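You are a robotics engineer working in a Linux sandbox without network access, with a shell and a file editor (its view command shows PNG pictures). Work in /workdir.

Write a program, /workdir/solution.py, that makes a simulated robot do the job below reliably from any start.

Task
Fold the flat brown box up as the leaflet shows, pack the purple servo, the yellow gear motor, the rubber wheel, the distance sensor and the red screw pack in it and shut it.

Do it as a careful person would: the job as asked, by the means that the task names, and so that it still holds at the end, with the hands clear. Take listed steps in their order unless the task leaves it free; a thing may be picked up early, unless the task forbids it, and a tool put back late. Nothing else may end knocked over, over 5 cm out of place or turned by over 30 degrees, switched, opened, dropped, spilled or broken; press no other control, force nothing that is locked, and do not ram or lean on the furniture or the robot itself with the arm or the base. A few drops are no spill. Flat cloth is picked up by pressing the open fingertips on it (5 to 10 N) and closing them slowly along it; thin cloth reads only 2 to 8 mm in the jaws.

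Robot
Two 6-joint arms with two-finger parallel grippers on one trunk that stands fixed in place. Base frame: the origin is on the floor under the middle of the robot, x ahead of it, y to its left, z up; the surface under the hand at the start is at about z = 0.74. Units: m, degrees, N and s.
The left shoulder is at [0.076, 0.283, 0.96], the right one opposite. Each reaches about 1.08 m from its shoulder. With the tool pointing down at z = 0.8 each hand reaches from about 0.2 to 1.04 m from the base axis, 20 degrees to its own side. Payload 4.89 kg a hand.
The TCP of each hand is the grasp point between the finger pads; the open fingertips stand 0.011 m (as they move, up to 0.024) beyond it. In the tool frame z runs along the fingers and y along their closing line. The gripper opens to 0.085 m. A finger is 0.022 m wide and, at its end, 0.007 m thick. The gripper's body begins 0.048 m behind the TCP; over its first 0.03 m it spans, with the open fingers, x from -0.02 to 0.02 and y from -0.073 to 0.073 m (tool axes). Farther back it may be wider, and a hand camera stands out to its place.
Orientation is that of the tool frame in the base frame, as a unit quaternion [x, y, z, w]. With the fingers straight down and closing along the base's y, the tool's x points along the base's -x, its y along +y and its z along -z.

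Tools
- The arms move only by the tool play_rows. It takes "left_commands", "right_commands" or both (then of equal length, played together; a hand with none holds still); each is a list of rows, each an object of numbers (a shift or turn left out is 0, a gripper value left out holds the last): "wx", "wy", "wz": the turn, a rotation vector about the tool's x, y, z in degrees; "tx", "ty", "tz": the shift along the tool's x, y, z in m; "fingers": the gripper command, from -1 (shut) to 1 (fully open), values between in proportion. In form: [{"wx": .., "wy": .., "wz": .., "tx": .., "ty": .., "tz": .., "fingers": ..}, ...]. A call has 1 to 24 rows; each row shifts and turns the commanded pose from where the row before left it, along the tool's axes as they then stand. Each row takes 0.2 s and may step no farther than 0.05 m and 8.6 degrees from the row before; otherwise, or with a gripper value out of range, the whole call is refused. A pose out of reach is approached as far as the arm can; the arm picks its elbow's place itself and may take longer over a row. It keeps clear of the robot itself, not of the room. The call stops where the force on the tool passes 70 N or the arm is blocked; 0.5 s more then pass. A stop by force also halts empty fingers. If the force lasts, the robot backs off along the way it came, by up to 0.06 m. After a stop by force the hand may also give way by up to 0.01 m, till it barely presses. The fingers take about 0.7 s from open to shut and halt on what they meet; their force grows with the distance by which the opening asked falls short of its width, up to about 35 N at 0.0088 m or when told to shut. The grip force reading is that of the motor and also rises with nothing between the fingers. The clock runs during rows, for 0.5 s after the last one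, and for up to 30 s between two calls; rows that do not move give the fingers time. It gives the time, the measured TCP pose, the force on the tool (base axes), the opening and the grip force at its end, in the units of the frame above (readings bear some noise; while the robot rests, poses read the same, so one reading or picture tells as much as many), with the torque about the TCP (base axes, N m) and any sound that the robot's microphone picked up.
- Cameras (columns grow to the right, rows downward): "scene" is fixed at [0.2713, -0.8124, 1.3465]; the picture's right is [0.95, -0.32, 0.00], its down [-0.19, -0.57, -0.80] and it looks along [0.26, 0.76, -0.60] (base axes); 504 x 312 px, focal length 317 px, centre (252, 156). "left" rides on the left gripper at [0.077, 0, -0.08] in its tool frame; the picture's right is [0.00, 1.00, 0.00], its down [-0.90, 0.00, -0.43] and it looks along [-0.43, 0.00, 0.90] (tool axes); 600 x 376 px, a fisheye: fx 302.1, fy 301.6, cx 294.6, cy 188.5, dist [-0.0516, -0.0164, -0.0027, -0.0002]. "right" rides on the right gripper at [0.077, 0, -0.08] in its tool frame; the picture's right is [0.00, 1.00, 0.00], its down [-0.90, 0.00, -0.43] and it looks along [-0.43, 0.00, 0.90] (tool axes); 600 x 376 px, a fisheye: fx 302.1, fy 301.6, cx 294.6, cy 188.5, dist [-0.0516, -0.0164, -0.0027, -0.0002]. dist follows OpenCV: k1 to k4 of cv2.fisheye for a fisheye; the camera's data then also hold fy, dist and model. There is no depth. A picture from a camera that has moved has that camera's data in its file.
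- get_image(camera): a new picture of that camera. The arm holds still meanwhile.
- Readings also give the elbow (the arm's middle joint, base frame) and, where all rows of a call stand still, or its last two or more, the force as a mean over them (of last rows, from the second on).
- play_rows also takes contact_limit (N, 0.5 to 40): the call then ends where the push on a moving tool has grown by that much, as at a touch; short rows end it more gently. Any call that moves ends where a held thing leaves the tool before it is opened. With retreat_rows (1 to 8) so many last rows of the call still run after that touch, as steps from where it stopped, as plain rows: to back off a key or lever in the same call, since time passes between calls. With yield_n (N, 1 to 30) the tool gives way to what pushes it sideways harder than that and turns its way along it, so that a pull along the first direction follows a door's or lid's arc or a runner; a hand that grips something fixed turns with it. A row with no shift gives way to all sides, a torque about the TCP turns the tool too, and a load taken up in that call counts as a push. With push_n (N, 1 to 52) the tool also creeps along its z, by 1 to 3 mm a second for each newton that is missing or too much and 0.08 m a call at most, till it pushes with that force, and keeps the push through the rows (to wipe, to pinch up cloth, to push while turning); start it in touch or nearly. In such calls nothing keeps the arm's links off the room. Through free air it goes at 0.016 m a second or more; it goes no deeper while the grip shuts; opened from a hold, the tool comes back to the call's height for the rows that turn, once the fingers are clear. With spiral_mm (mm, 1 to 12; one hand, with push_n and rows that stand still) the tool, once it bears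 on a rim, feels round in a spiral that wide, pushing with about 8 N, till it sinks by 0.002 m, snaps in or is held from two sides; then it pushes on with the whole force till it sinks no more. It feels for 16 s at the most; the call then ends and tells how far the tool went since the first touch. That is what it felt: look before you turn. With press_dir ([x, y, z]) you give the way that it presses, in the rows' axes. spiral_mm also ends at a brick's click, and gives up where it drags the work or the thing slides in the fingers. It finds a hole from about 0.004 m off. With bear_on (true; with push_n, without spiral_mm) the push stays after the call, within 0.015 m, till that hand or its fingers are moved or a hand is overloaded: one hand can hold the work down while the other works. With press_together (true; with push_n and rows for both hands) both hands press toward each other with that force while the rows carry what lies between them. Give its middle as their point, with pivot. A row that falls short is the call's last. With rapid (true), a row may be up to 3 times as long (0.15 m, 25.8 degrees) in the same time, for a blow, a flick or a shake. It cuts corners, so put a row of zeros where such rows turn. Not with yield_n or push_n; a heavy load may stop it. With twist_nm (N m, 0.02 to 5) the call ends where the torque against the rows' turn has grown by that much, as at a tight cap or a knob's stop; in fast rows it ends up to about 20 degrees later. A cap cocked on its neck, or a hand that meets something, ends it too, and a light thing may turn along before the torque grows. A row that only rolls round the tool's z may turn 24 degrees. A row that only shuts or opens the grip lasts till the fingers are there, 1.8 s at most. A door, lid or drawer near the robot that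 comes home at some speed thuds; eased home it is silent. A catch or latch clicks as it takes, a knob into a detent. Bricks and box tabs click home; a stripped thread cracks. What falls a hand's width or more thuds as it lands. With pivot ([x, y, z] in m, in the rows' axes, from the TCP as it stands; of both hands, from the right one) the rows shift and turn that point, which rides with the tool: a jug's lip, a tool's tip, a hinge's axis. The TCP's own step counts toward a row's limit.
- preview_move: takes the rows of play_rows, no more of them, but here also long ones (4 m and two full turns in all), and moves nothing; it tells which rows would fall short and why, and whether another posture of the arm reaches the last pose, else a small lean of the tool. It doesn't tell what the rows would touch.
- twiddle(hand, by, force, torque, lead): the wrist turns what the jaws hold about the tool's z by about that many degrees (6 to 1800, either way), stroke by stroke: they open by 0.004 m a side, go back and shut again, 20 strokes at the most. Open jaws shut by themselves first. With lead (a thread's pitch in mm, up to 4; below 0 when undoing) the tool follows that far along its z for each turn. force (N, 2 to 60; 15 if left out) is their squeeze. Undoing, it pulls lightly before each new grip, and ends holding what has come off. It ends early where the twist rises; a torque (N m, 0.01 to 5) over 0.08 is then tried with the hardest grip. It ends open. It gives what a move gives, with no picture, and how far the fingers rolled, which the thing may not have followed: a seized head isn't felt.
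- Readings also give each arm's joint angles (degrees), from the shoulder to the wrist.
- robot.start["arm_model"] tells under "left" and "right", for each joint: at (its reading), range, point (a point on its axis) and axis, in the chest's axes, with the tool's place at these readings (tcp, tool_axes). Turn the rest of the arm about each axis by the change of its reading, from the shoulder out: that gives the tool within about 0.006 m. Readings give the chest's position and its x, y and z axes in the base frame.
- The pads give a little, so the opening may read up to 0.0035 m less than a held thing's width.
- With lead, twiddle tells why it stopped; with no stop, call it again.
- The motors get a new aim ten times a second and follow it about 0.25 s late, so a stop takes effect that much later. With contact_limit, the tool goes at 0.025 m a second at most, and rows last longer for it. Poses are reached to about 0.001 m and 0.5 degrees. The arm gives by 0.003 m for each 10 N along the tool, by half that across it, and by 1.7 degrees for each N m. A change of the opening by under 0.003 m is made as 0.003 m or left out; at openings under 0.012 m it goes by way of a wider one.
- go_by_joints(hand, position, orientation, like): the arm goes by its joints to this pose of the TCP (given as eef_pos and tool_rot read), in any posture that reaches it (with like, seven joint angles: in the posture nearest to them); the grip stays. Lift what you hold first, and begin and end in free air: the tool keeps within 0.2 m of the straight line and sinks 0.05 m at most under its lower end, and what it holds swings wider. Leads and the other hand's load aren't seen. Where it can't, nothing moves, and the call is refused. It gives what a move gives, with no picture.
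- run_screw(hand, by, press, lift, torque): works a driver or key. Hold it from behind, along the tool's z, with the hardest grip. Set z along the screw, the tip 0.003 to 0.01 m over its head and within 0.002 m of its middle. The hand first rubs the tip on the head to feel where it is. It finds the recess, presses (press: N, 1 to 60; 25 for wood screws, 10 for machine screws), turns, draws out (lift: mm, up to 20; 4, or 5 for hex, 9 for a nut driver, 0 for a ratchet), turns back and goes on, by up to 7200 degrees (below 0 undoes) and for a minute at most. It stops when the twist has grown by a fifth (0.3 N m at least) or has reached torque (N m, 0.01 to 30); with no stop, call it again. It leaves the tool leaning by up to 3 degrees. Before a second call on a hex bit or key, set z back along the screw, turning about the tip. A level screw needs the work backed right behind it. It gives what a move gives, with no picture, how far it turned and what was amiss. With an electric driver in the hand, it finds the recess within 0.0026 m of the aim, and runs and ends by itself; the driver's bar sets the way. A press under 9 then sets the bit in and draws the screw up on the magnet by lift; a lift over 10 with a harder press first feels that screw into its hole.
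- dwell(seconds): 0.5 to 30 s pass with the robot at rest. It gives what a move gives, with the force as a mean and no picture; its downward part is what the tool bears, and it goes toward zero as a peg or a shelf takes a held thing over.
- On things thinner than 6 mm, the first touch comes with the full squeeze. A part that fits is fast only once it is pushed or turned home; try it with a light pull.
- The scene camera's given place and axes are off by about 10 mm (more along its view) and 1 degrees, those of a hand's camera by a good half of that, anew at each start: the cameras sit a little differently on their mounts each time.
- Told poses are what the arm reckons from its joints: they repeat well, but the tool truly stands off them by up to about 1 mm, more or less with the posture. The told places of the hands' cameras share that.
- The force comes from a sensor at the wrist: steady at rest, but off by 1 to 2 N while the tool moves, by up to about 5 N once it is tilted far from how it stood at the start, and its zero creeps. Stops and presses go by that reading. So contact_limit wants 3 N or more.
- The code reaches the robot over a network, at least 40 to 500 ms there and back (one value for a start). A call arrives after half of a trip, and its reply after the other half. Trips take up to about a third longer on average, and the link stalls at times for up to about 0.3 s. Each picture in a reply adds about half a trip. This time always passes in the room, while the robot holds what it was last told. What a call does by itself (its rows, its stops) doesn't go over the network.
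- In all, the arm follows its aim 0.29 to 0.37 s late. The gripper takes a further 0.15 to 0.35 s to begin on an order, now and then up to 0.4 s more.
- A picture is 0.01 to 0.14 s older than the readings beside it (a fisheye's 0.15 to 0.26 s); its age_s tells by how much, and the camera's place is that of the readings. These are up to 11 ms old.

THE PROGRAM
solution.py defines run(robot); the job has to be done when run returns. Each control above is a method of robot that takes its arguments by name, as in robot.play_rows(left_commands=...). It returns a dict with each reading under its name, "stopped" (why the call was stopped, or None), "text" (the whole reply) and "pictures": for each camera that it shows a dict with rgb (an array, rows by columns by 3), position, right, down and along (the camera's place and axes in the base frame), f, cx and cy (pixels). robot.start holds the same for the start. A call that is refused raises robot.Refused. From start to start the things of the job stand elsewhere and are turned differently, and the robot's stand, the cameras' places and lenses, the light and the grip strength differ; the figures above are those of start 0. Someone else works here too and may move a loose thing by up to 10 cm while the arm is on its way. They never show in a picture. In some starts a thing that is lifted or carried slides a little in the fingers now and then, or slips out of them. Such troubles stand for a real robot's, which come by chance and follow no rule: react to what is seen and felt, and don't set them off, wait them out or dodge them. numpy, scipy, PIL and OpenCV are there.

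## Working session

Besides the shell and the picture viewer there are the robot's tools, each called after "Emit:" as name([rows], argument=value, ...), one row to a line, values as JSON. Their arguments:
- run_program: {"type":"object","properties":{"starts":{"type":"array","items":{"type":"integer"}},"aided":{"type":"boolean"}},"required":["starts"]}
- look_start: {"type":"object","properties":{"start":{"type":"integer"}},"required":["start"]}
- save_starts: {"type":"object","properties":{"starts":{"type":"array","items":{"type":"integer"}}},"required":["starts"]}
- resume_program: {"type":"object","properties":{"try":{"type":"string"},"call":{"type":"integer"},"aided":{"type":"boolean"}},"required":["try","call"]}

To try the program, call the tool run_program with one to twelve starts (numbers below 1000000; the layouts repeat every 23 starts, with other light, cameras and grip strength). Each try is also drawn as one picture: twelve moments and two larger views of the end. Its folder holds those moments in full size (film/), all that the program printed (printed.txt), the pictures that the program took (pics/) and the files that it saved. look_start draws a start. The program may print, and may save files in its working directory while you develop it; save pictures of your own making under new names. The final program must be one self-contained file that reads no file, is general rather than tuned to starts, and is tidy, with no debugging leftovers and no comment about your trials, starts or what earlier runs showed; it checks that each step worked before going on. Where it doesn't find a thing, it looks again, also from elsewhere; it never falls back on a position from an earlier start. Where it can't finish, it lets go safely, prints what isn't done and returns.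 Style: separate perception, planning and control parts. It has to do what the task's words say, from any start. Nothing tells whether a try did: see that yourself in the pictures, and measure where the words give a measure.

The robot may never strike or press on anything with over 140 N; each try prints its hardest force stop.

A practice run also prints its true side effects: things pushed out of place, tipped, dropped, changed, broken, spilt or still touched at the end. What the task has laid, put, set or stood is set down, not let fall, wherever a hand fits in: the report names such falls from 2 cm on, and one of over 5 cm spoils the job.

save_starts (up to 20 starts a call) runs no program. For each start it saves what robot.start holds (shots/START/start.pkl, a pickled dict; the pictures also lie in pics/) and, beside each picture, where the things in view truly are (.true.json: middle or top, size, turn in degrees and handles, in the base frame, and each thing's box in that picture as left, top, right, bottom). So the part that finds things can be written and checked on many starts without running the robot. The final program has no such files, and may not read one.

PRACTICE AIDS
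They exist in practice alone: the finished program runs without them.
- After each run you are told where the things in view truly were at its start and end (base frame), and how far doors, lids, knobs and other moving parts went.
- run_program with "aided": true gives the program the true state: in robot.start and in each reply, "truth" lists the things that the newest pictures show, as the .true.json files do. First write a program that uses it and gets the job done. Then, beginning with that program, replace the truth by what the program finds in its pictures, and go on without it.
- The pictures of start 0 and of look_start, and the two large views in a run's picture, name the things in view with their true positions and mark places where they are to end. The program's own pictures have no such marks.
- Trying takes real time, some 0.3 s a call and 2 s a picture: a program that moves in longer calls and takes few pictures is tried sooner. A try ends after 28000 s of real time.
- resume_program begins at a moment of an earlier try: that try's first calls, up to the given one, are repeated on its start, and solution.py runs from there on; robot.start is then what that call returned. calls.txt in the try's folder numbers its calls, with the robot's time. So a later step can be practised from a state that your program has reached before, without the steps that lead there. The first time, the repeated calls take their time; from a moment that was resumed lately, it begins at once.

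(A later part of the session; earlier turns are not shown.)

```bash
cd /workdir/dev; cat /tmp/reh.txt | tail -30; ps aux | grep -c reh.py; wc src/*.py; cat src/s1_geometry.py src/s2_arm.py
```

```text
0 @423,-108,-8 l r l l r r l l l r r r D25,40,0 l r r r L L L L pack:l4 r
1 @431,-228,4 l l l l r r l l l r r r D-0,-40,0 r r r r L L L L pack:l4 r
2 @632,-139,57 l r l l r r l l l r r D0,40,0 l r r D0,0,-10 r l:r5 L L L R pack:l4 r
3 @438,-189,-20 l l l l r r l l l r r r D25,80,0 l r r r L L L L pack:l4 r
4 @739,-156,-13 r l l l r r l l l r r r l r r r R motor:r11 L sensor:r4 pack:l4 r
5 @461,-107,-5 l r l l r r l l l r r r l r r r L L L L pack:l4 r
6 @364,-32,-5 l l l l r r l l l r r l D0,40,0 l r r l:r4 L R L R pack:l4 r
7 @495,-219,-9 l l l l r r l l l r r r D-0,40,0 l r r r L L L L pack:l4 r
8 @441,-163,-23 l l l l r r l l l r r r D50,40,0 l r r r L L L L pack:l4 r
9 @449,-127,6 l l l l r r l l l r r D-25,0,0 r D25,40,0 l r r r L L L L pack:l4 r
10 @322,-76,-1 r D50,-40,0 l l l r r l l l r r r D25,80,0 l r r r L L L L pack:l4 r
11 @400,-160,2 l l l l r r l l l r r l D50,40,0 l r r r L L L R pack:l4 r
12 @437,-157,-15 l l l l r r l l l r r r D50,40,0 l r r r R L L L pack:l4 r
13 @470,-80,-5 l l l l r r l l l r r r l r r r L L L R pack:l4 r
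14 @483,-103,9 l r l l r r l l l r r r l r r r L L L sensor:l5 pack:l4 r
15 @401,-164,1 l l l l r r l l l r r r D0,-40,10 r r r r L L L L pack:l4 r
16 @443,-41,-14 l l l l r r l l l r r l l r r r L L L L pack:l4 r
17 @369,-161,-13 l r l l r D25,40,0 r l l l r r r D25,80,0 l r r r L L L L pack:l4 r
18 @652,-154,77 l r l l r r l l l r r D-25,40,0 l r r D50,80,-20 r D25,-0,-10 l:r4 servo:l18 L L L pack:l4 r
19 @395,-163,-14 l D-25,-0,0 r l l r D50,-0,0 r l l l r r fw:r5 D25,80,0 l r r r L R L L pack:l4 r
20 @414,-139,-15 l r l l r r l l l r r r D50,40,0 l r r r L R L L pack:l4 r
21 @481,-202,7 r l l l r r l l l r r D-50,0,0 r D0,0,10 r r r r L L L L pack:l4 r
22 @443,-218,21 l l l l r r l l l r r fw:l4 r r r r L L L L pack:l4 r
1
  270  1330 10196 src/s1_geometry.py
  116  1017  6862 src/s2_arm.py
  470  3111 24965 src/s3_perception.py
  215  1908 12673 src/s4_strokes.py
  199  1407 12003 src/s5_planner.py
  158   859  7203 src/s6_control.py
  346  1463 15078 src/s7_job.py
 1774 11095 88980 total
"""Fold a flat mailer box, pack five parts into it and shut it, with two arms.

All lengths are millimetres, all angles degrees. The box frame has its origin in
the middle of the box's floor on the table: a runs across the box, b toward its
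front wall, z up. A hand's pose is that of its closed fingertips.
"""
import functools
import itertools
import math
from collections import namedtuple

import cv2
import numpy as np
from scipy.linalg import block_diag
from scipy.ndimage import gaussian_filter1d
from scipy.spatial.transform import Rotation

# ------------------------------------------------------------------ geometry

X, Y, Z = np.eye(3)
TABLE = 740.0
HANDS = ("left", "right")
Pose = namedtuple("Pose", "p R")
Block = namedtuple("Block", "centre R half")


class Trouble(Exception):
    """A step could not be done."""


def other(hand):
    return "right" if hand == "left" else "left"


def sin(angle):
    return math.sin(math.radians(angle))


def cos(angle):
    return math.cos(math.radians(angle))


def length(v):
    return np.linalg.norm(v, axis=-1)


def unit(v):
    return v / np.maximum(length(v), 1e-12)[..., None]


def wrap(angle):
    return (angle + 180.0) % 360.0 - 180.0


def turn(axis, angle):
    """The rotation about a unit axis, for one angle or an array of them."""
    x, y, z = axis
    cross, angle = np.array([[0, -z, y], [z, 0, -x], [-y, x, 0]]), np.radians(angle)[..., None, None]
    return np.eye(3) + np.sin(angle) * cross + (1 - np.cos(angle)) * (cross @ cross)


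def heading(angle):
    return np.array([cos(angle), sin(angle), 0.0])


def azimuth(v):
    return math.degrees(math.atan2(v[1], v[0]))


def attitude(camera, lean=0.0, toward=0.0):
    """Fingers down, the camera at an azimuth, the wrist leaning toward another one."""
    upright = np.column_stack([heading(camera), heading(camera - 90.0), -Z])
    return turn(heading(toward + 90.0), lean) @ upright


def raised(pose, height):
    """The pose moved straight up to a height, unless it is above that already."""
    return Pose(np.append(pose.p[:2], max(pose.p[2], height)), pose.R)


def distance_to(blocks, points):
    """How far each point is from the nearest block."""
    nearest = np.full(points.shape[:-1], 1e3)
    for block in blocks:
        outside = np.abs((points - block.centre) @ block.R) - block.half
        nearest = np.minimum(nearest, length(np.maximum(outside, 0)))
    return nearest


class Frame:
    """A level frame: a place on the table and a turn about the vertical."""

    def __init__(self, x, y, angle, height=0.0):
        self.origin = np.array([x, y, TABLE + height])
        self.angle = float(angle)
        self.R = turn(Z, angle)

    def point(self, local):
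        return self.origin + np.asarray(local, float) @ self.R.T

    def local(self, point):
        return (point - self.origin) @ self.R

    def pose(self, local):
        return Pose(self.point(local.p), self.R @ local.R)

    def moved(self, a, b, angle, height=0.0):
        x, y, z = self.point((a, b, height))
        return Frame(x, y, self.angle + angle, z - TABLE)

    def apart(self, frame, radius):
        """How far a point at this radius may lie from its twin in another frame."""
        return length(frame.origin - self.origin) + radius * abs(math.radians(wrap(frame.angle - self.angle)))


# ----------------------------------------------------- the box and the parts

CARD = 3.0
Panel = namedtuple("Panel", "parent hinge out outline")
Part = namedtuple("Part", "size period grip width slot")


def die_cut():
    """The panels of the flat blank, each after the one that it hangs on."""
    def mirrored(half):
        return half + [(-a, b) for a, b in reversed(half)]

    panels = {
        "floor": Panel(None, (0, 0), 0, mirrored([(86.5, -86.5), (86.5, 86.5)])),
        "front wall": Panel("floor", (0, 86.5), 90, mirrored([(86.5, 86.5), (86.5, 140)])),
        "wall top": Panel("front wall", (0, 140), 90, mirrored([(83.7, 140), (83.7, 146.3)])),
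        "inner wall": Panel("wall top", (0, 146.3), 90,
                            mirrored([(83.7, 146.3), (81, 197.8), (64.5, 197.8), (64, 200.7), (33, 200.7), (32, 197.8)])),
        "back wall": Panel("floor", (0, -86.5), 270, mirrored([(86.5, -86.5), (86.5, -139.7)])),
        "lid": Panel("back wall", (0, -139.7), 270, mirrored([(83.2, -139.7), (83.2, -304)])),
        "flap": Panel("lid", (0, -302.7), 270, mirrored([(78, -302.7), (66, -348)])),
    }
    wing = [(82.5, -146.6), (96.6, -151.5), (110, -165), (120.3, -181.4), (127.4, -198), (127.4, -279.6), (82.5, -297)]
    ear = [(91, 83.3), (138, 83.3), (138, 122.5), (128, 143.3), (91, 143.3)]
    side = [(86.5, -83.3), (140, -83.3), (140, 83.3), (86.5, 83.3)]
    for name, s, out in (("far", 1, 0), ("near", -1, 180)):
        panels[name + " side"] = Panel("floor", (86.5 * s, 0), out, [(a * s, b) for a, b in side])
        panels[name + " wing"] = Panel("lid", (82.5 * s, -238), out, [(a * s, b) for a, b in wing])
        for end, e in (("front", 1), ("back", -1)):
            panels[f"{name} {end} ear"] = Panel(name + " side", (90 * s, 83.3 * e), 90 * e,
                                                [(a * s, b * e) for a, b in ear])
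    return panels


PANELS = die_cut()

# Each part's size, the least turn that leaves it looking the same, where along it the jaws take it,
# how wide it is there, and its place in the box.
PARTS = {
    "purple servo": Part((54, 42, 20), 360, -6, 36, (42, -40, 90)),
    "yellow gear motor": Part((65, 36, 19), 360, -4, 22, (46, 32, 90)),
    "rubber wheel": Part((41, 41, 18), 30, 0, 41, (-30, -36, 0)),
    "distance sensor": Part((46, 22, 18), 180, 0, 20, (-3, 13, 90)),
    "red screw pack": Part((52, 34, 18), 180, 0, 34, (-46, 41, 0)),
}


def family(name):
    """A panel and all that hang on it."""
    return [name] + [n for child, panel in PANELS.items() if panel.parent == name for n in family(child)]


@functools.cache
def border(name):
    """Points along a panel's outline, in the middle of the card, and the outline's direction at each."""
    corners = np.insert(np.array(PANELS[name].outline, float), 2, CARD / 2, axis=1)
    return np.array([(a + (k + 0.5) / count * (b - a), unit(b - a)) for a, b in zip(corners, np.roll(corners, -1, axis=0))
                     for count in [math.ceil(length(b - a) / 9)] for k in range(count)])


def rim(name):
    return border(name)[:, 0]


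def tangents(name):
    return border(name)[:, 1]


@functools.cache
def spots(name, spacing):
    """Points spread evenly over a panel."""
    polygon = np.float32(PANELS[name].outline)
    low, high = polygon.min(0), polygon.max(0)
    axes = [a + (np.arange(n) + 0.5) / n * (b - a) for a, b, n in zip(low, high, np.round((high - low) / spacing))]
    return np.array([(a, b, CARD / 2) for a, b in itertools.product(*axes)
                     if cv2.pointPolygonTest(polygon, (a, b), False) > 0]).reshape(-1, 3)


class Box:
    """Where the box is and how far each of its creases is folded."""

    def __init__(self, frame, angles=None):
        self.frame = frame
        self.angles = angles or dict.fromkeys(PANELS, 0.0)

    def folded(self, angles):
        return Box(self.frame, {**self.angles, **angles})

    def placed(self):
        """For each panel, the motion that takes its points from the flat blank to the base frame."""
        poses = {None: Pose(self.frame.origin, self.frame.R)}
        for name, panel in PANELS.items():
            hinge, parent = np.array([*panel.hinge, CARD / 2]), poses[panel.parent]
            fold = turn(heading(panel.out - 90), self.angles[name])
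            poses[name] = Pose(parent.p + parent.R @ hinge - parent.R @ fold @ hinge, parent.R @ fold)
        return poses

    def points(self, name, flat):
        """Where points of the flat blank are now; for arrays of angles, a set of points for each."""
        p, R = self.placed[name]
        return p[..., None, :] + np.asarray(flat, float) @ np.swapaxes(R, -1, -2)

    def hinge(self, name):
        """A point on a panel's crease, and the axis that it folds about."""
        panel = PANELS[name]
        return self.points(name, [*panel.hinge, CARD / 2]), self.placed[name].R @ heading(panel.out - 90)

    def blocks(self, names=PANELS):
        """Those of the panels that stand up from the table."""
        blocks = []
        for name in names:
            if self.points(name, rim(name))[:, 2].max() > TABLE + 8:
                low, high = rim(name).min(0), rim(name).max(0)
                blocks.append(Block(self.points(name, (low + high) / 2)[0], self.placed[name].R,
                                    (high - low + CARD * Z) / 2))
        return blocks


class Scene:
    """What is known of the things on the table."""

    def __init__(self):
        self.box = None
        self.parts = {}
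        self.home = None
        self.table = None
        self.obstacles = []

    def mark_table(self):
        """Notes the blank's place; the table reaches at least as far as the things that lie on it."""
        self.home = self.box.frame
        points = [point for name in PANELS for point in self.box.points(name, rim(name))]
        points += [block.centre for block in self.part_blocks() + self.obstacles]
        self.table = cv2.convexHull(np.float32([point[:2] for point in points]))

    def on_table(self, points):
        return all(cv2.pointPolygonTest(self.table, (x, y), False) >= 0 for x, y, _ in points)

    def part_blocks(self, without=()):
        return [Block(frame.point(PARTS[name].size[2] / 2 * Z), frame.R, np.array(PARTS[name].size) / 2)
                for name, frame in self.parts.items() if name not in without]

    def move_box(self, box):
        """What lies in the box goes along with it."""
        old = self.box.frame
        for name in filter(self.is_packed, PARTS):
            a, b, height = old.local(self.parts[name].origin)
            self.parts[name] = box.frame.moved(a, b, self.parts[name].angle - old.angle, height)
        self.box = box

    def is_packed(self, name):
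        return name in self.parts and np.abs(self.box.frame.local(self.parts[name].origin)[:2]).max() < 62


# ------------------------------------------------------------------ the arms

TIP = 24.0          # closed fingertips beyond the TCP
MAX_GAP = 85.0
PAD = 11.0          # half a finger's width
NAIL = 6.35         # a fingertip's thickness
KNUCKLE = 13.0      # a finger's thickness above its tip
STAND = (158, 802)  # front and top of the plate that bears both arms

# The robot's body as spheres. Links: how many, radius, and the room that the robot keeps round them.
LINK_SPHERES = {"base": (3, 60, 26), "shoulder": (3, 60, 26), "upper arm": (8, 50, 26), "elbow": (3, 55, 20),
                "forearm": (9, 38, 20), "wrist 1": (4, 40, 20), "wrist 2": (3, 40, 20), "wrist 3": (5, 40, 14)}
# Hand: tool x, tool y, height above the fingertips, radius, and its share in a jaw's travel.
HAND_SPHERES = np.array(
    [(0, 0, 103, 36, 0), (-33, 0, 130, 24, 0), (50, 0, 125, 18, 0), (80, 16, 120, 19, 0), (80, -16, 120, 19, 0)]
    + [(0, s * y, height, radius, s * share) for s in (1, -1) for y, height, radius, share in
       ((45, 92, 20, 0.2), (28, 70, 19, 0.6), (13, 50, 14, 1), (1, 32, 12, 1), (1, 12, 12, 1))])
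LINK_OF = np.array([name for name, (count, _, _) in LINK_SPHERES.items() for _ in range(count)]
                   + ["finger" if height < 60 else "hand" for height in HAND_SPHERES[:, 2]])
RADIUS = np.array([r for count, r, _ in LINK_SPHERES.values() for _ in range(count)] + list(HAND_SPHERES[:, 3]))
PADDED = RADIUS + [LINK_SPHERES[name][2] if name in LINK_SPHERES else 5 for name in LINK_OF]
FINGERS = LINK_OF == "finger"
OUTER = np.isin(LINK_OF, ["wrist 1", "wrist 2", "wrist 3", "hand", "finger"])
OWN_PAIRS = np.nonzero(np.outer(np.isin(LINK_OF, ["base", "shoulder", "upper arm"]), OUTER)
                       | np.outer(LINK_OF == "forearm", LINK_OF == "hand"))


def shortening(gap):
    """How far the fingertips draw back as the jaws open."""
    return 57.0 - math.sqrt(57.0**2 - (gap / 2 - 5.5)**2)


def hand_body(p, R, gap):
    """The centres of the hand's spheres, for arrays of poses."""
    x, y, height, _, share = HAND_SPHERES.T
    local = np.column_stack([x, y + share * gap / 2, -height - np.abs(share) * shortening(gap)])
    return p[..., None, :] + local @ np.swapaxes(R, -1, -2)


def room_between(first, second):
    """The clearance between each of the first and each of the second postures of the two arms."""
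    a, b = (np.float32(centres.reshape(-1, 3) - TABLE * Z) for centres in (first, second))
    squared = np.sum(a * a, 1)[:, None] + np.sum(b * b, 1) - 2 * a @ b.T
    apart = np.sqrt(np.maximum(squared, 0)).reshape(len(first), len(PADDED), len(second), len(PADDED))
    return ((apart - np.float32(PADDED)).min(3) - PADDED[:, None]).min(1)


class Arm:
    """Kinematics of one arm in its elbow-up posture."""

    def __init__(self, model, chest, side):
        point = np.array(model["point"]) * 1000 + chest
        self.side = side
        self.base = point[0]
        self.upper = length(np.cross(point[3] - point[1], model["axis"][1]))
        self.fore = length(point[4] - point[3])
        self.offset = abs((point[5] - point[0]) @ np.array(model["axis"][1]))
        self.wrist = length(np.cross(point[6] - point[5], model["axis"][6]))
        self.tool = abs((point[5] - chest - np.array(model["tcp"]) * 1000) @ np.array(model["axis"][6])) + TIP
        self.range = np.delete(np.array(model["range"]), 2, axis=0)

    def wrist_axes(self, p, along):
        """The wrist's centre, the shoulder's pan, the level axis of the arm's plane and the axis of wrist 2."""
        centre = p - self.tool * along
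        d = centre - self.base
        radius = np.maximum(np.hypot(d[..., 0], d[..., 1]), self.offset + 1)
        pan = np.arctan2(d[..., 1], d[..., 0]) + self.side * np.arcsin(self.offset / radius)
        out = np.stack([np.cos(pan), np.sin(pan), 0 * pan], -1)
        return centre, pan, out, unit(np.cross(along, np.cross(Z, out)))

    def roll(self, p, R):
        w = self.wrist_axes(p, R[..., 2])[3]
        return self.side * np.arctan2(-np.sum(w * R[..., 1], -1), -np.sum(w * R[..., 0], -1))

    def body(self, p, R, gap):
        """For arrays of poses: the spheres' centres, and how far the arm is from its limits and from itself."""
        along = R[..., 2]
        centre, pan, out, w = self.wrist_axes(p, along)
        n = -self.side * np.cross(Z, out)
        knee = centre - self.wrist * w
        r, z = np.sum((knee - self.base) * out, -1), (knee - self.base)[..., 2]
        span = np.hypot(r, z)
        bend = np.arccos(np.clip((span**2 - self.upper**2 - self.fore**2) / (2 * self.upper * self.fore), -1, 1))
        lift = np.arctan2(r, z) - np.arctan2(self.fore * np.sin(bend), self.upper + self.fore * np.cos(bend))
        pitch = lift + bend + np.pi / 2 - np.arctan2(np.sum(w * out, -1), w[..., 2])
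        swing = np.arccos(np.clip(np.sum(along * n, -1), -1, 1))
        joints = np.degrees(np.stack([-self.side * pan, lift, bend, pitch, swing, self.roll(p, R)], -1))

        base = self.base + 0 * out
        upper = self.upper * (np.sin(lift)[..., None] * out + np.cos(lift)[..., None] * Z)
        elbow, end = base + upper + 7 * n, knee + (7 - self.offset) * n
        rods = [(base - 100 * Z, base + 20 * Z), (base + 38 * n, base + 158 * n),
                (base + 138 * n + 0.12 * upper, base + 138 * n + 0.9 * upper), (elbow + 20 * n, elbow + 140 * n),
                (elbow + 0.1 * (end - elbow), elbow + 0.92 * (end - elbow)), (end - 25 * n, end + 90 * n),
                (knee - 10 * w, knee + 70 * w), (centre - 20 * along, centre + 115 * along)]
        links = [np.linspace(a, b, count, axis=-2) for (a, b), (count, _, _) in zip(rods, LINK_SPHERES.values())]
        centres = np.concatenate(links + [hand_body(p, R, gap)], -2)

        i, j = OWN_PAIRS
        own = (length(centres[..., i, :] - centres[..., j, :]) - PADDED[i] - PADDED[j]).min(-1)
        travel = np.minimum(joints - self.range[:, 0], self.range[:, 1] - joints).min(-1)
        stand = (length(np.maximum(centres[..., OUTER, ::2] - STAND, 0)) - PADDED[OUTER]).min(-1)
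        return centres, np.minimum.reduce([own, stand, 4 * (travel - 3), self.upper + self.fore - span - 5])

    def between(self, start, end):
        """Poses on a straight line, with the last joint turning the way that its range allows."""
        first, last = (math.degrees(self.roll(*pose)) for pose in (start, end))
        count = math.ceil(max(2, abs(last - first) / 16, length(end.p - start.p) / 40))
        poses = []
        for s in np.linspace(0, 1, count + 1)[1:]:
            p, along = start.p + s * (end.p - start.p), unit(start.R[:, 2] + s * (end.R[:, 2] - start.R[:, 2]))
            x = turn(along, -self.side * (first + s * (last - first))) @ -self.wrist_axes(p, along)[3]
            poses.append(Pose(p, np.column_stack([x, np.cross(along, x), along])))
        return poses
```

```bash
cd /workdir/dev; cat src/s3_perception.py
```

```text
# ------------------------------------------------------ perception: pictures

CAMERAS = ("scene", *HANDS)
# A rig holds how each camera truly sits (shift and turn, in its told axes), and the inverse covariance of that.
Rig = namedtuple("Rig", "mounts certainty")
TOLD_RIG = Rig(np.zeros((3, 6)), np.diag(np.array([7, 7, 14, 0.7, 0.7, 0.7] + 2 * [4, 4, 8, 0.4, 0.4, 0.4])**-2))
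FIELD = 59.0        # how far off its axis a lens still sees
POSE_ERROR = 0.7    # how far an arm may stand off its told pose


def between(value, low, high):
    return (value > low) & (value < high)


def dot(a, b):
    return np.sum(a * b, -1)


def sample(image, pixels, interpolation=cv2.INTER_LINEAR):
    """An image's values at an array of pixel positions; zero outside it."""
    flat = np.float32(pixels).reshape(-1, 2)
    grid = np.resize(flat, (len(flat) // 1000 + 1, 1000, 2))
    values = cv2.remap(image, grid, None, interpolation).reshape(-1, *image.shape[2:])
    return values[:len(flat)].reshape(*pixels.shape[:-1], *image.shape[2:])


def faces(name):
    """A panel's outline on either face of the card."""
    return np.stack([rim(name) - CARD / 2 * Z, rim(name) + CARD / 2 * Z])


class View:
    """One picture with its camera; spheres stand for the robot's body, which hides things in it."""

    def __init__(self, picture, camera, rig, centres, radii):
        self.lens, self.camera = picture, CAMERAS.index(camera)
        self.focal = np.array([picture["f"], picture.get("fy", picture["f"])])
        self.middle = np.array([picture["cx"], picture["cy"]])
        self.mount(rig.mounts)
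        self.clear = self.past(centres, radii)
        rgb = np.float32(picture["rgb"])
        seen = rgb[self.clear] if self.clear.mean() > 0.1 else rgb.reshape(-1, 3)
        white = np.median(seen[seen[:, 2] >= np.percentile(seen[:, 2], 88)], axis=0)
        self.rgb = rgb / np.maximum(white, 40)

    def mount(self, mounts, error=0.0):
        told = np.column_stack([self.lens[axis] for axis in ("right", "down", "along")])
        shift, twist = mounts[self.camera].reshape(2, 3)
        self.eye = np.array(self.lens["position"]) * 1000 + told @ shift + error
        self.axes = told @ cv2.Rodrigues(np.radians(twist))[0]

    def spread(self, angle):
        """How far from the picture's middle, in focal lengths, a ray at an angle to the axis lands."""
        angle = np.minimum(angle, 1.4)
        return angle * np.polyval([*self.lens["dist"][::-1], 1], angle**2) if "dist" in self.lens else np.tan(angle)

    def project(self, points):
        local = (points - self.eye) @ self.axes
        radius = np.maximum(np.hypot(local[..., :1], local[..., 1:2]), 1e-6)
        return self.middle + self.focal * local[..., :2] * self.spread(np.arctan2(radius, local[..., 2:])) / radius

    def rays(self, pixels):
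        offset, angles = (pixels - self.middle) / self.focal, np.linspace(0, 1.3, 400)
        angle = np.interp(length(offset), self.spread(angles), angles)[..., None]
        return np.concatenate([unit(offset) * np.sin(angle), np.cos(angle)], -1) @ self.axes.T

    def grain(self, points):
        """The size of a pixel at each point."""
        return length(points - self.eye) / self.focal[0]

    def past(self, centres, radii):
        """Which pixels look past all spheres."""
        height, width = self.lens["rgb"].shape[:2]
        pixels = np.stack(np.meshgrid(np.arange(1.5, width, 4), np.arange(1.5, height, 4)), -1)
        rays, toward = self.rays(pixels), centres - self.eye
        hidden = (rays @ toward.T > np.sqrt(np.maximum(length(toward)**2 - radii**2, 0))).any(-1)
        hidden |= rays @ self.axes[:, 2] < cos(FIELD)
        return cv2.resize(np.uint8(hidden), (width, height), interpolation=cv2.INTER_NEAREST) == 0

    def evidence(self):
        """1 where the picture shows brown card, -1 where it shows something pale, 0 where it cannot tell."""
        red, green, blue = cv2.split(cv2.GaussianBlur(self.rgb, (0, 0), 0.8))
        warmth, hue = (red - blue) / (red + blue + 0.02), (green - blue) / np.maximum(red - blue, 0.01)
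        card = between(warmth, 0.15, 0.6) & between(hue, 0.4, 0.8) & (red > 0.12)
        pale = between(warmth, -0.12, 0.1) & (green > 0.3)
        return (np.float32(card) - pale) * self.clear

    def ridges(self):
        """How plainly an edge runs through each pixel on card, as a vector at twice the angle of its normal."""
        down, right = np.gradient(cv2.GaussianBlur(np.log(self.rgb[..., 1] + 0.08), (0, 0), 0.7))
        tensor = cv2.GaussianBlur(cv2.merge([right**2 - down**2, 2 * right * down, right**2 + down**2]), (0, 0), 1.3)
        on_card = cv2.dilate(np.uint8(self.evidence > 0), np.ones((5, 5))) * self.clear
        return tensor[..., :2] * (on_card / (tensor[..., 2] + 0.05**2))[..., None]

    def drawing(self, box, names=PANELS):
        """Where the named panels would cover the picture, and where their edges would run."""
        canvas = np.zeros(self.clear.shape, np.uint8)
        polygons = [np.int32(16 * face) for name in names for face in self.project(box.points(name, faces(name)))]
        for polygon in polygons:
            cv2.fillPoly(canvas, [polygon], 1, shift=4)
        return canvas, cv2.polylines(0 * canvas, polygons, True, 1, 4, shift=4)

    def silhouette(self, box):
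        """The model's points on the box's silhouette, their panels, and their outward normals in the picture."""
        uncovered, found = 1 - self.drawing(box)[0], []
        for name, side in itertools.product(PANELS, (1, -1)):
            points = box.points(name, faces(name))
            pixels = self.project(points)
            normal = unit((self.project(box.points(name, faces(name)[0] + tangents(name))) - pixels[0])[:, ::-1] * (side, -side))
            outer = np.argmax(dot(pixels, normal), 0), np.arange(len(normal))
            free = sample(uncovered, pixels[outer] + 3 * normal, cv2.INTER_NEAREST) > 0
            found.append((points[outer][free], np.full(free.sum(), name), normal[free]))
        return [np.concatenate(column) for column in zip(*found)]

    def edges(self, box, reach):
        """Those silhouette points that have card meeting the table within reach, with how many pixels off."""
        points, panels, normals = self.silhouette(box)
        steps = np.arange(-32, 32.1, 0.5)
        lines = self.project(points)[:, None] + steps[:, None] * normals[:, None]
        kinds = sample(self.evidence, lines)
        drop = -gaussian_filter1d(sample(self.rgb[..., 0] - self.rgb[..., 2], lines), 1.6, order=1)
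        peaks = ((np.abs(steps) < np.minimum(1.5 + reach / self.grain(points), 29)[:, None])
                 & (np.roll(kinds, 5, 1) > 0.5) & (np.roll(kinds, -6, 1) < -0.5)
                 & (drop >= np.roll(drop, 1, 1)) & (drop > np.roll(drop, -1, 1)))
        rows = np.flatnonzero(peaks.any(1))
        best = np.argmax(np.where(peaks, drop, -1), 1)[rows]
        low, top, high = (drop[rows, best + k] for k in (-1, 0, 1))
        return points[rows], panels[rows], normals[rows], steps[best] + 0.25 * (high - low) / (2 * top - low - high)


# ------------------------------------------------------- perception: the box

# The creases that are searched together, parents first.
CREASES = [("far side",), ("near side",), ("front wall", "wall top"), ("inner wall",), ("back wall", "lid"), ("flap",),
           *((name,) for name in PANELS if name.endswith(("ear", "wing")))]
Fit = namedtuple("Fit", "box rig matched")
WIDE_FIT = (30, 20, 12, 8, 5, 4, 3, 3)


def best_frame(views, points, signs, frame, stages):
    """Searches round a frame, in ever finer stages (reach, step, swing, its step), for points to lie on card."""
    for reach, step, swing, swing_step in stages:
        offsets = np.arange(-reach, reach + 0.1, step)
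        shifts = np.array(list(itertools.product(offsets, offsets, [0])))
        found = []
        for angle in np.arange(-swing, swing + 0.1, swing_step):
            placed = frame.point(points @ turn(Z, angle).T + shifts[:, None])
            score = sum(sample(view.evidence, view.project(placed)) @ signs for view in views)
            score -= 1e-3 * (length(shifts) + 3 * abs(angle))
            found.append((score.max(), frame.moved(*shifts[np.argmax(score), :2], angle)))
        score, frame = max(found, key=lambda candidate: candidate[0])
    return score, frame


def search_box(box, views, stages, spacing=30):
    points = box.frame.local(np.concatenate([box.points(name, spots(name, spacing)) for name in PANELS]))
    return Box(best_frame(views, points, np.ones(len(points)), box.frame, stages)[1], box.angles)


def agreement(box, views):
    return sum(np.sum(view.evidence * view.drawing(box)[0]) for view in views)


def fit_box(start, views, rig, reaches, leeway):
    """Fits the box's frame and the rig to the edges seen; creases and the arms' poses may give a little."""
    creases = [name for name, angle in start.angles.items() if abs(angle) > 3]
    spread = np.array([leeway, leeway, leeway / 3] + [3.0] * len(creases) + [POSE_ERROR] * 3 * len(views))
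    prior = block_diag(rig.certainty, np.diag(spread**-2))
    x, box = np.zeros(len(prior)), start
    mounts, shift, folds, errors = np.split(x, [18, 21, 21 + len(creases)])
    for view in views:
        view.mount(rig.mounts)
    for reach in reaches:
        certainty, pull, matched = prior.copy(), -prior @ x, 0
        for k, view in enumerate(views):
            points, panels, normals, miss = view.edges(box, reach)
            slope = np.stack([dot(view.project(points + axis) - view.project(points), normals) for axis in (X, Y, Z)], -1)

            def torque(pivot):
                return np.radians(np.cross(points - pivot, slope))

            effect = np.zeros((len(points), len(x)))
            effect[:, 6 * view.camera:][:, :6] = -np.hstack([slope @ view.axes, torque(view.eye) @ view.axes])
            effect[:, 18:21] = np.column_stack([slope @ start.frame.R[:, :2], torque(box.frame.origin) @ Z])
            for j, name in enumerate(creases):
                hinge, axis = box.hinge(name)
                effect[:, 21 + j] = torque(hinge) @ axis * np.isin(panels, family(name))
            effect[:, 21 + len(creases) + 3 * k:][:, :3] = -slope
            noise = np.hypot(0.6, 0.6 / view.grain(points))
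            weight = 1 / (noise**2 + (miss / max(reach / 4, 1))**2)
            certainty += effect.T * weight @ effect
            pull += effect.T * weight @ miss
            matched += np.sum(np.abs(miss) < noise)
        x += np.linalg.solve(certainty, pull)
        box = Box(start.frame.moved(*shift), {**start.angles, **{n: start.angles[n] + by for n, by in zip(creases, folds)}})
        for view, error in zip(views, errors.reshape(-1, 3)):
            view.mount(rig.mounts + mounts.reshape(3, 6), error)
    learnt = Rig(rig.mounts + mounts.reshape(3, 6), np.linalg.inv(np.linalg.inv(certainty)[:18, :18]))
    return Fit(Box(box.frame, start.angles), learnt, matched)


def search_blank(views):
    """The flat blank anywhere on the table; it covers much the same ground either way round, so both are fitted."""
    stages = [(480, 40, 180, 15), (40, 10, 15, 5), (9, 3, 4, 1)]
    frame = search_box(Box(Frame(600, -100, 0)), views, stages).frame
    fits = [fit_box(Box(start), views, TOLD_RIG, WIDE_FIT, 50) for start in (frame, frame.moved(0, -150, 180))]
    return max(fits, key=lambda fit: fit.matched)


def crease_scores(view, box, trials, moving):
    """For each trial, how well the moving panels explain card and edges that the other panels do not."""
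    covered, lines = view.drawing(box, [name for name in PANELS if name not in moving])
    evidence, ridges = view.evidence * (1 - covered), view.ridges * (1 - lines)[..., None]
    score = 0
    for name in moving:
        pixels, ahead = (view.project(trials.points(name, rim(name) + by)) for by in (0, tangents(name)))
        x, y = np.moveaxis(unit(ahead - pixels), -1, 0)
        on_edge = dot(sample(ridges, pixels), np.stack([y * y - x * x, -2 * x * y], -1))
        points = trials.points(name, spots(name, 11))
        area = np.abs(dot(unit(points - view.eye), trials.placed[name].R[:, None, :, 2])) * (11 / view.grain(points))**2
        score += dot(on_edge, np.minimum(length(ahead - pixels), 1)) + dot(sample(evidence, view.project(points)), area) / 150
    return score


def fit_creases(box, views, names, likely):
    """Tries all angles of a crease, or of two in a row; those near the likely ones have a head start."""
    ranges = [np.arange(-60 if "ear" in name else 0, 115, 3.0) for name in names]
    for _ in range(2):
        grid = np.array(list(itertools.product(*ranges)))
        score = np.max([lead / (1 + (length(grid - [angles[n] for n in names]) / 8)**2) for lead, angles in likely], 0)
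        score += sum(crease_scores(view, box, box.folded(dict(zip(names, grid.T))), family(names[0])) for view in views)
        best = grid[np.argmax(score)]
        ranges = [angle + np.arange(-7 if angle else 0, 8) for angle in best]
    return box.folded(dict(zip(names, best)))


def track_box(last, views, rig, expected):
    """Fits the box where it was and where it may have been moved to; creases that were worked on are read anew."""
    guess = last.folded(expected)
    moved = search_box(guess, views, [(120, 20, 30, 10), (15, 5, 6, 2)])
    starts = [guess, moved] if agreement(moved, views) > 1.05 * agreement(guess, views) else [guess]
    fits = []
    for box in starts:
        for reaches in ((18, 12, 8, 5), (5, 3)):
            box = fit_box(box, views, rig, reaches, 20).box
            for names in CREASES:
                if set(names) & {name for parent in expected for name in family(parent)}:
                    box = fit_creases(box, views, names, [(5, last.angles), (6, guess.angles)])
        if last.frame.apart(box.frame, 150) < 8:
            box = Box(last.frame, box.angles)
        fit = fit_box(box, views, rig, (8, 4, 3, 3), 4)
        fits.append((agreement(fit.box, views) * (1 if fits else 1.03), fit))
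    return max(fits, key=lambda candidate: candidate[0])[1]


# ------------------------------------- perception: the leaflet and the parts

LEAFLET = Block(np.array([0, -29, 132.5]), turn(X, 63), np.array([210, 148.5, 2]))
# Places on the leaflet's face that lie in its brown drawings, and places between them.
DRAWN = ([(u + by, v) for u, v in ((-149, -93), (-24, -93), (128, -97), (-150, -7), (-50, -2), (-145, 75), (-45, 85),
                                   (50, 87), (148, 87)) for by in (-18, 0, 18)]
         + [(u, v) for u in (-24, 128) for v in (-75, -115)] + [(u, v) for u in (45, 142) for v in (-15, 10)])
PLAIN = ([(u, v) for u in (-150, -50, 50, 150) for v in (42, -48, -140)] + [(u, v) for u in (-98, 0, 100) for v in (0, 110)]
         + [(u, v) for u in (-90, 50, 75, 185) for v in (-70, -120)] + [(u, v) for u in (-200, 200) for v in (-60, 0, 50)]
         + [(u, 120) for u in (-150, 50, 150)])


def slab(*ranges):
    return np.array(list(itertools.product(*ranges)), float)


def drum(x, radius, *heights):
    return np.array([x * X + radius * heading(angle) + z * Z for angle in range(0, 360, 20) for z in heights])


# Each part's hue, the spread of that, its least saturation and value, the rolls about its length
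# that it can come to rest in, and its convex pieces from the lowest up.
OTHER, TINTED, DARK, GREY = range(4)
Look = namedtuple("Look", "hue spread saturation value rolls pieces")
LOOKS = {
    "purple servo": Look(266, 22, 0.22, 0.1, (0, 90), [
        (TINTED, slab((-20, 20), (-21, 15), (0, 20))), (TINTED, slab((-27, 27), (4, 6.5), (0, 20)))]),
    "yellow gear motor": Look(47, 10, 0.4, 0.2, (0,), [
        (DARK, slab((27, 32.5), (-9, 9), (2, 17))), (OTHER, slab((14, 27), (-10, 10), (2, 17))),
        (TINTED, slab((4, 14), (-9.5, 9.5), (1, 18))), (TINTED, slab((-32.5, 4), (-11, 11), (0, 19)))]),
    "rubber wheel": Look(20, 9, 0.35, 0.36, (0,), [(DARK, drum(0, 20.5, 0, 18)), (TINTED, drum(0, 16, 18))]),
    "distance sensor": Look(226, 16, 0.24, 0.1, (0, 105, 180), [
        (TINTED, slab((-23, 23), (-11, 11), (0, 2))),
        *((GREY, drum(x, 8, 2, 18)) for x in (-13, 13)), *((DARK, drum(x, 6, 18)) for x in (-13, 13))]),
    "red screw pack": Look(0, 13, 0.3, 0.2, (0, 90), [
        (TINTED, slab((-26, 26), (-17, 17), (0, 18))), (OTHER, slab((-20, 20), (-11, 11), (18,)))]),
}


def rolled(name, roll):
    """A part's pieces as it lies rolled over on the table, and the way that its top faces."""
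    R, middle = turn(X, roll), PARTS[name].size[2] / 2 * Z
    pieces = [(kind, (corners - middle) @ R.T) for kind, corners in LOOKS[name].pieces]
    lowest = min(corners[:, 2].min() for _, corners in pieces)
    return [(kind, corners - lowest * Z) for kind, corners in pieces], R @ Z


def search_leaflet(views, near):
    """The leaflet's board, if its drawings are seen."""
    points = LEAFLET.centre + np.array(DRAWN + PLAIN) @ LEAFLET.R[:, :2].T
    signs = np.concatenate([np.full(len(DRAWN), 0.5 / len(DRAWN)), np.full(len(PLAIN), -0.5 / len(PLAIN))])
    score, frame = best_frame(views, points, 100 * signs, near, [(500, 20, 180, 10), (20, 5, 10, 2)])
    return [Block(frame.point(LEAFLET.centre), frame.R @ LEAFLET.R, LEAFLET.half)] if score > 60 else []


def colour_maps(view, look):
    """For each kind of piece, how much each pixel speaks for it (1) or against it (-1)."""
    hue, saturation, value = cv2.split(cv2.cvtColor(view.rgb, cv2.COLOR_RGB2HSV))
    tinted = np.minimum.reduce([3 * (1 - np.abs(wrap(hue - look.hue)) / look.spread),
                                3 * (saturation / look.saturation - 1), (value - look.value) / 0.04])
    dark = np.minimum((0.4 - value) / 0.1, (0.09 - saturation * value) / 0.03)
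    return np.clip(cv2.merge([0 * value, tinted, dark, 0.75 - value]), -1, 1) * view.clear[..., None]


class Patch:
    """A part's colour in one picture, round the place on the table that it points to."""

    def __init__(self, view, maps, place):
        self.view, self.place, self.grain = view, place, view.grain(place)
        self.corner = view.project(place) - 60 * self.grain**-1
        self.maps = cv2.warpAffine(maps, np.column_stack([np.eye(2), -self.corner]) * 1.5 * self.grain, (180, 180))
        self.tinted = np.maximum(self.maps[..., TINTED], 0).sum()
        slant = length(place - view.eye) / (view.eye - place)[2]
        self.doubt = self.grain * slant + 20 * np.mean(self.maps[45:-45, 45:-45, TINTED] == 0)

    def likeness(self, pieces, top, frame):
        """How much of the part's drawing is borne out, and how much there is of it."""
        canvas = np.zeros((180, 180), np.uint8)
        for kind, corners in pieces if frame.local(self.view.eye) @ top > 0 else pieces[::-1]:
            pixels = (self.view.project(frame.point(corners)) - self.corner) * 1.5 * self.grain
            cv2.fillConvexPoly(canvas, cv2.convexHull(np.int32(16 * pixels)), kind, shift=4)
        return np.array([sum(self.maps[..., kind][canvas == kind].sum() for kind in (TINTED, DARK, GREY)),
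                         max(np.count_nonzero(canvas), self.tinted, 1)]) / self.grain


def patches(view, look, box):
    maps = colour_maps(view, look)
    mask = np.uint8(maps[..., TINTED] > 0.7)
    labels = cv2.connectedComponents(cv2.dilate(mask, np.ones((7, 7))))[1] * mask
    for label in np.flatnonzero(np.bincount(labels.ravel()) > 12)[1:]:
        pixels = np.argwhere(labels == label)[:, ::-1]
        ray = view.rays(pixels.mean(0))
        place = view.eye + ray * (TABLE + 10 - view.eye[2]) / min(ray[2], -0.01)
        if length(place - box.frame.origin) < 600 and 60 < len(pixels) * view.grain(place)**2 < 4000:
            yield Patch(view, maps, place)


def climb(score, frame, steps):
    """Shifts and turns a frame, by ever smaller steps, as long as its score grows."""
    best = score(frame)
    for step in steps:
        while True:
            near = [frame.moved(*(sign * step * axis * (1, 1, 3))) for axis in (X, Y, Z) for sign in (1, -1)]
            scores = [score(candidate) for candidate in near]
            if max(scores) <= best:
                break
            best, frame = max(scores), near[np.argmax(scores)]
    return best, frame


def fit_part(name, roll, group, height):
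    """How much of the part's drawing a group of patches bears out at best, and its frame then."""
    pieces, top = rolled(name, roll)
    middle = np.concatenate([corners for kind, corners in pieces if kind == TINTED]).mean(0)[:2]

    def likeness(frame):
        return sum(patch.likeness(pieces, top, frame) for patch in group)

    starts = [Frame(*group[0].place[:2], angle, height).moved(*-middle, 0) for angle in range(0, 360, 45)]
    frame = max((climb(lambda frame: likeness(frame)[0], start, [4, 2, 1, 0.5]) for start in starts),
                key=lambda end: end[0])[1]
    return np.divide(*likeness(frame)), frame


def search_part(name, views, box):
    """The part's frame, from the places where its colour is seen; None if it looks right at none of them."""
    look, best = LOOKS[name], (0.1, None)
    found = sorted((patch for view in views for patch in patches(view, look, box)), key=lambda patch: patch.doubt)
    while found:
        place = found[0].place
        group = [patch for patch in found if length(patch.place - place) < 35][:3]
        found = [patch for patch in found if length(patch.place - place) >= 35]
        height = CARD if np.abs(box.frame.local(place)[:2]).max() < 75 else 0.0
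        for roll in look.rolls:
            share, frame = fit_part(name, roll, group, height)
            best = max(best, (share * (0.7 if roll else 1), frame), key=lambda candidate: candidate[0])
            if share > 0.55:
                break
    return best[1]


# ------------------------------------------- perception: keeping up the scene

BEFORE_OWN_CAMERA = np.concatenate([np.zeros(len(RADIUS) - len(HAND_SPHERES), bool), HAND_SPHERES[:, 2] < 100])


class Eyes:
    """Takes pictures and keeps the scene up to date with them."""

    def __init__(self, robot, arms, hands, scene):
        self.robot, self.arms, self.hands, self.scene = robot, arms, hands, scene
        self.rig = TOLD_RIG
        self.expected = {}

    def views(self, cameras):
        centres = np.array([self.arms[hand].body(*self.hands.pose(hand), self.hands.gap(hand))[0] for hand in HANDS])
        views = []
        for camera in cameras:
            own = np.array([[hand == camera] for hand in HANDS])
            shown, radii = ~own | BEFORE_OWN_CAMERA, RADIUS + np.where(own, 2, 10)
            picture = self.robot.get_image(camera=camera)["pictures"][camera]
            views.append(View(picture, camera, self.rig, centres[shown], radii[shown]))
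        return views

    def find_all(self, views):
        """Looks for the flat blank, the leaflet and the parts; tells whether all were found."""
        fit = search_blank(views)
        if fit.matched < 150:
            return False
        self.calibrate(views, fit.box)
        self.scene.obstacles = search_leaflet(views, fit.box.frame.moved(200, 0, 0))
        return self.find_parts(views) == set(PARTS) and bool(self.scene.obstacles)

    def calibrate(self, views, blank):
        """Learns from the flat blank how the cameras sit."""
        self.scene.box, self.rig, _ = fit_box(blank, views, TOLD_RIG, WIDE_FIT, 50)

    def expect(self, angles):
        """Names the creases that are to be read at the next look, with their likely angles."""
        self.expected = angles

    def find_box(self, views):
        """Tells how far the box is from where it was."""
        before = self.scene.box
        box, self.rig, _ = track_box(before, views, self.rig, self.expected)
        self.scene.move_box(box)
        self.expected = {}
        for view in views:
            view.mount(self.rig.mounts)
        return before.frame.apart(self.scene.box.frame, 200)

    def watch_box(self):
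        return self.find_box(self.views(CAMERAS))

    def find_parts(self, views):
        """Tells which parts have a known place; those in the box keep theirs while its walls hide them."""
        for name in PARTS:
            frame = search_part(name, views, self.scene.box)
            if frame:
                self.scene.parts[name] = frame
            elif not self.scene.is_packed(name):
                self.scene.parts.pop(name, None)
        return set(self.scene.parts)

    def watch_part(self, name, hand, like):
        """Tells whether a hand's camera sees the part; of turns that look alike, the one nearest a frame's counts."""
        self.scene.parts.pop(name, None)
        frame, period = search_part(name, self.views([hand]), self.scene.box), PARTS[name].period
        if frame:
            self.scene.parts[name] = frame.moved(0, 0, period * round((like.angle - frame.angle) / period))
        return frame is not None
```

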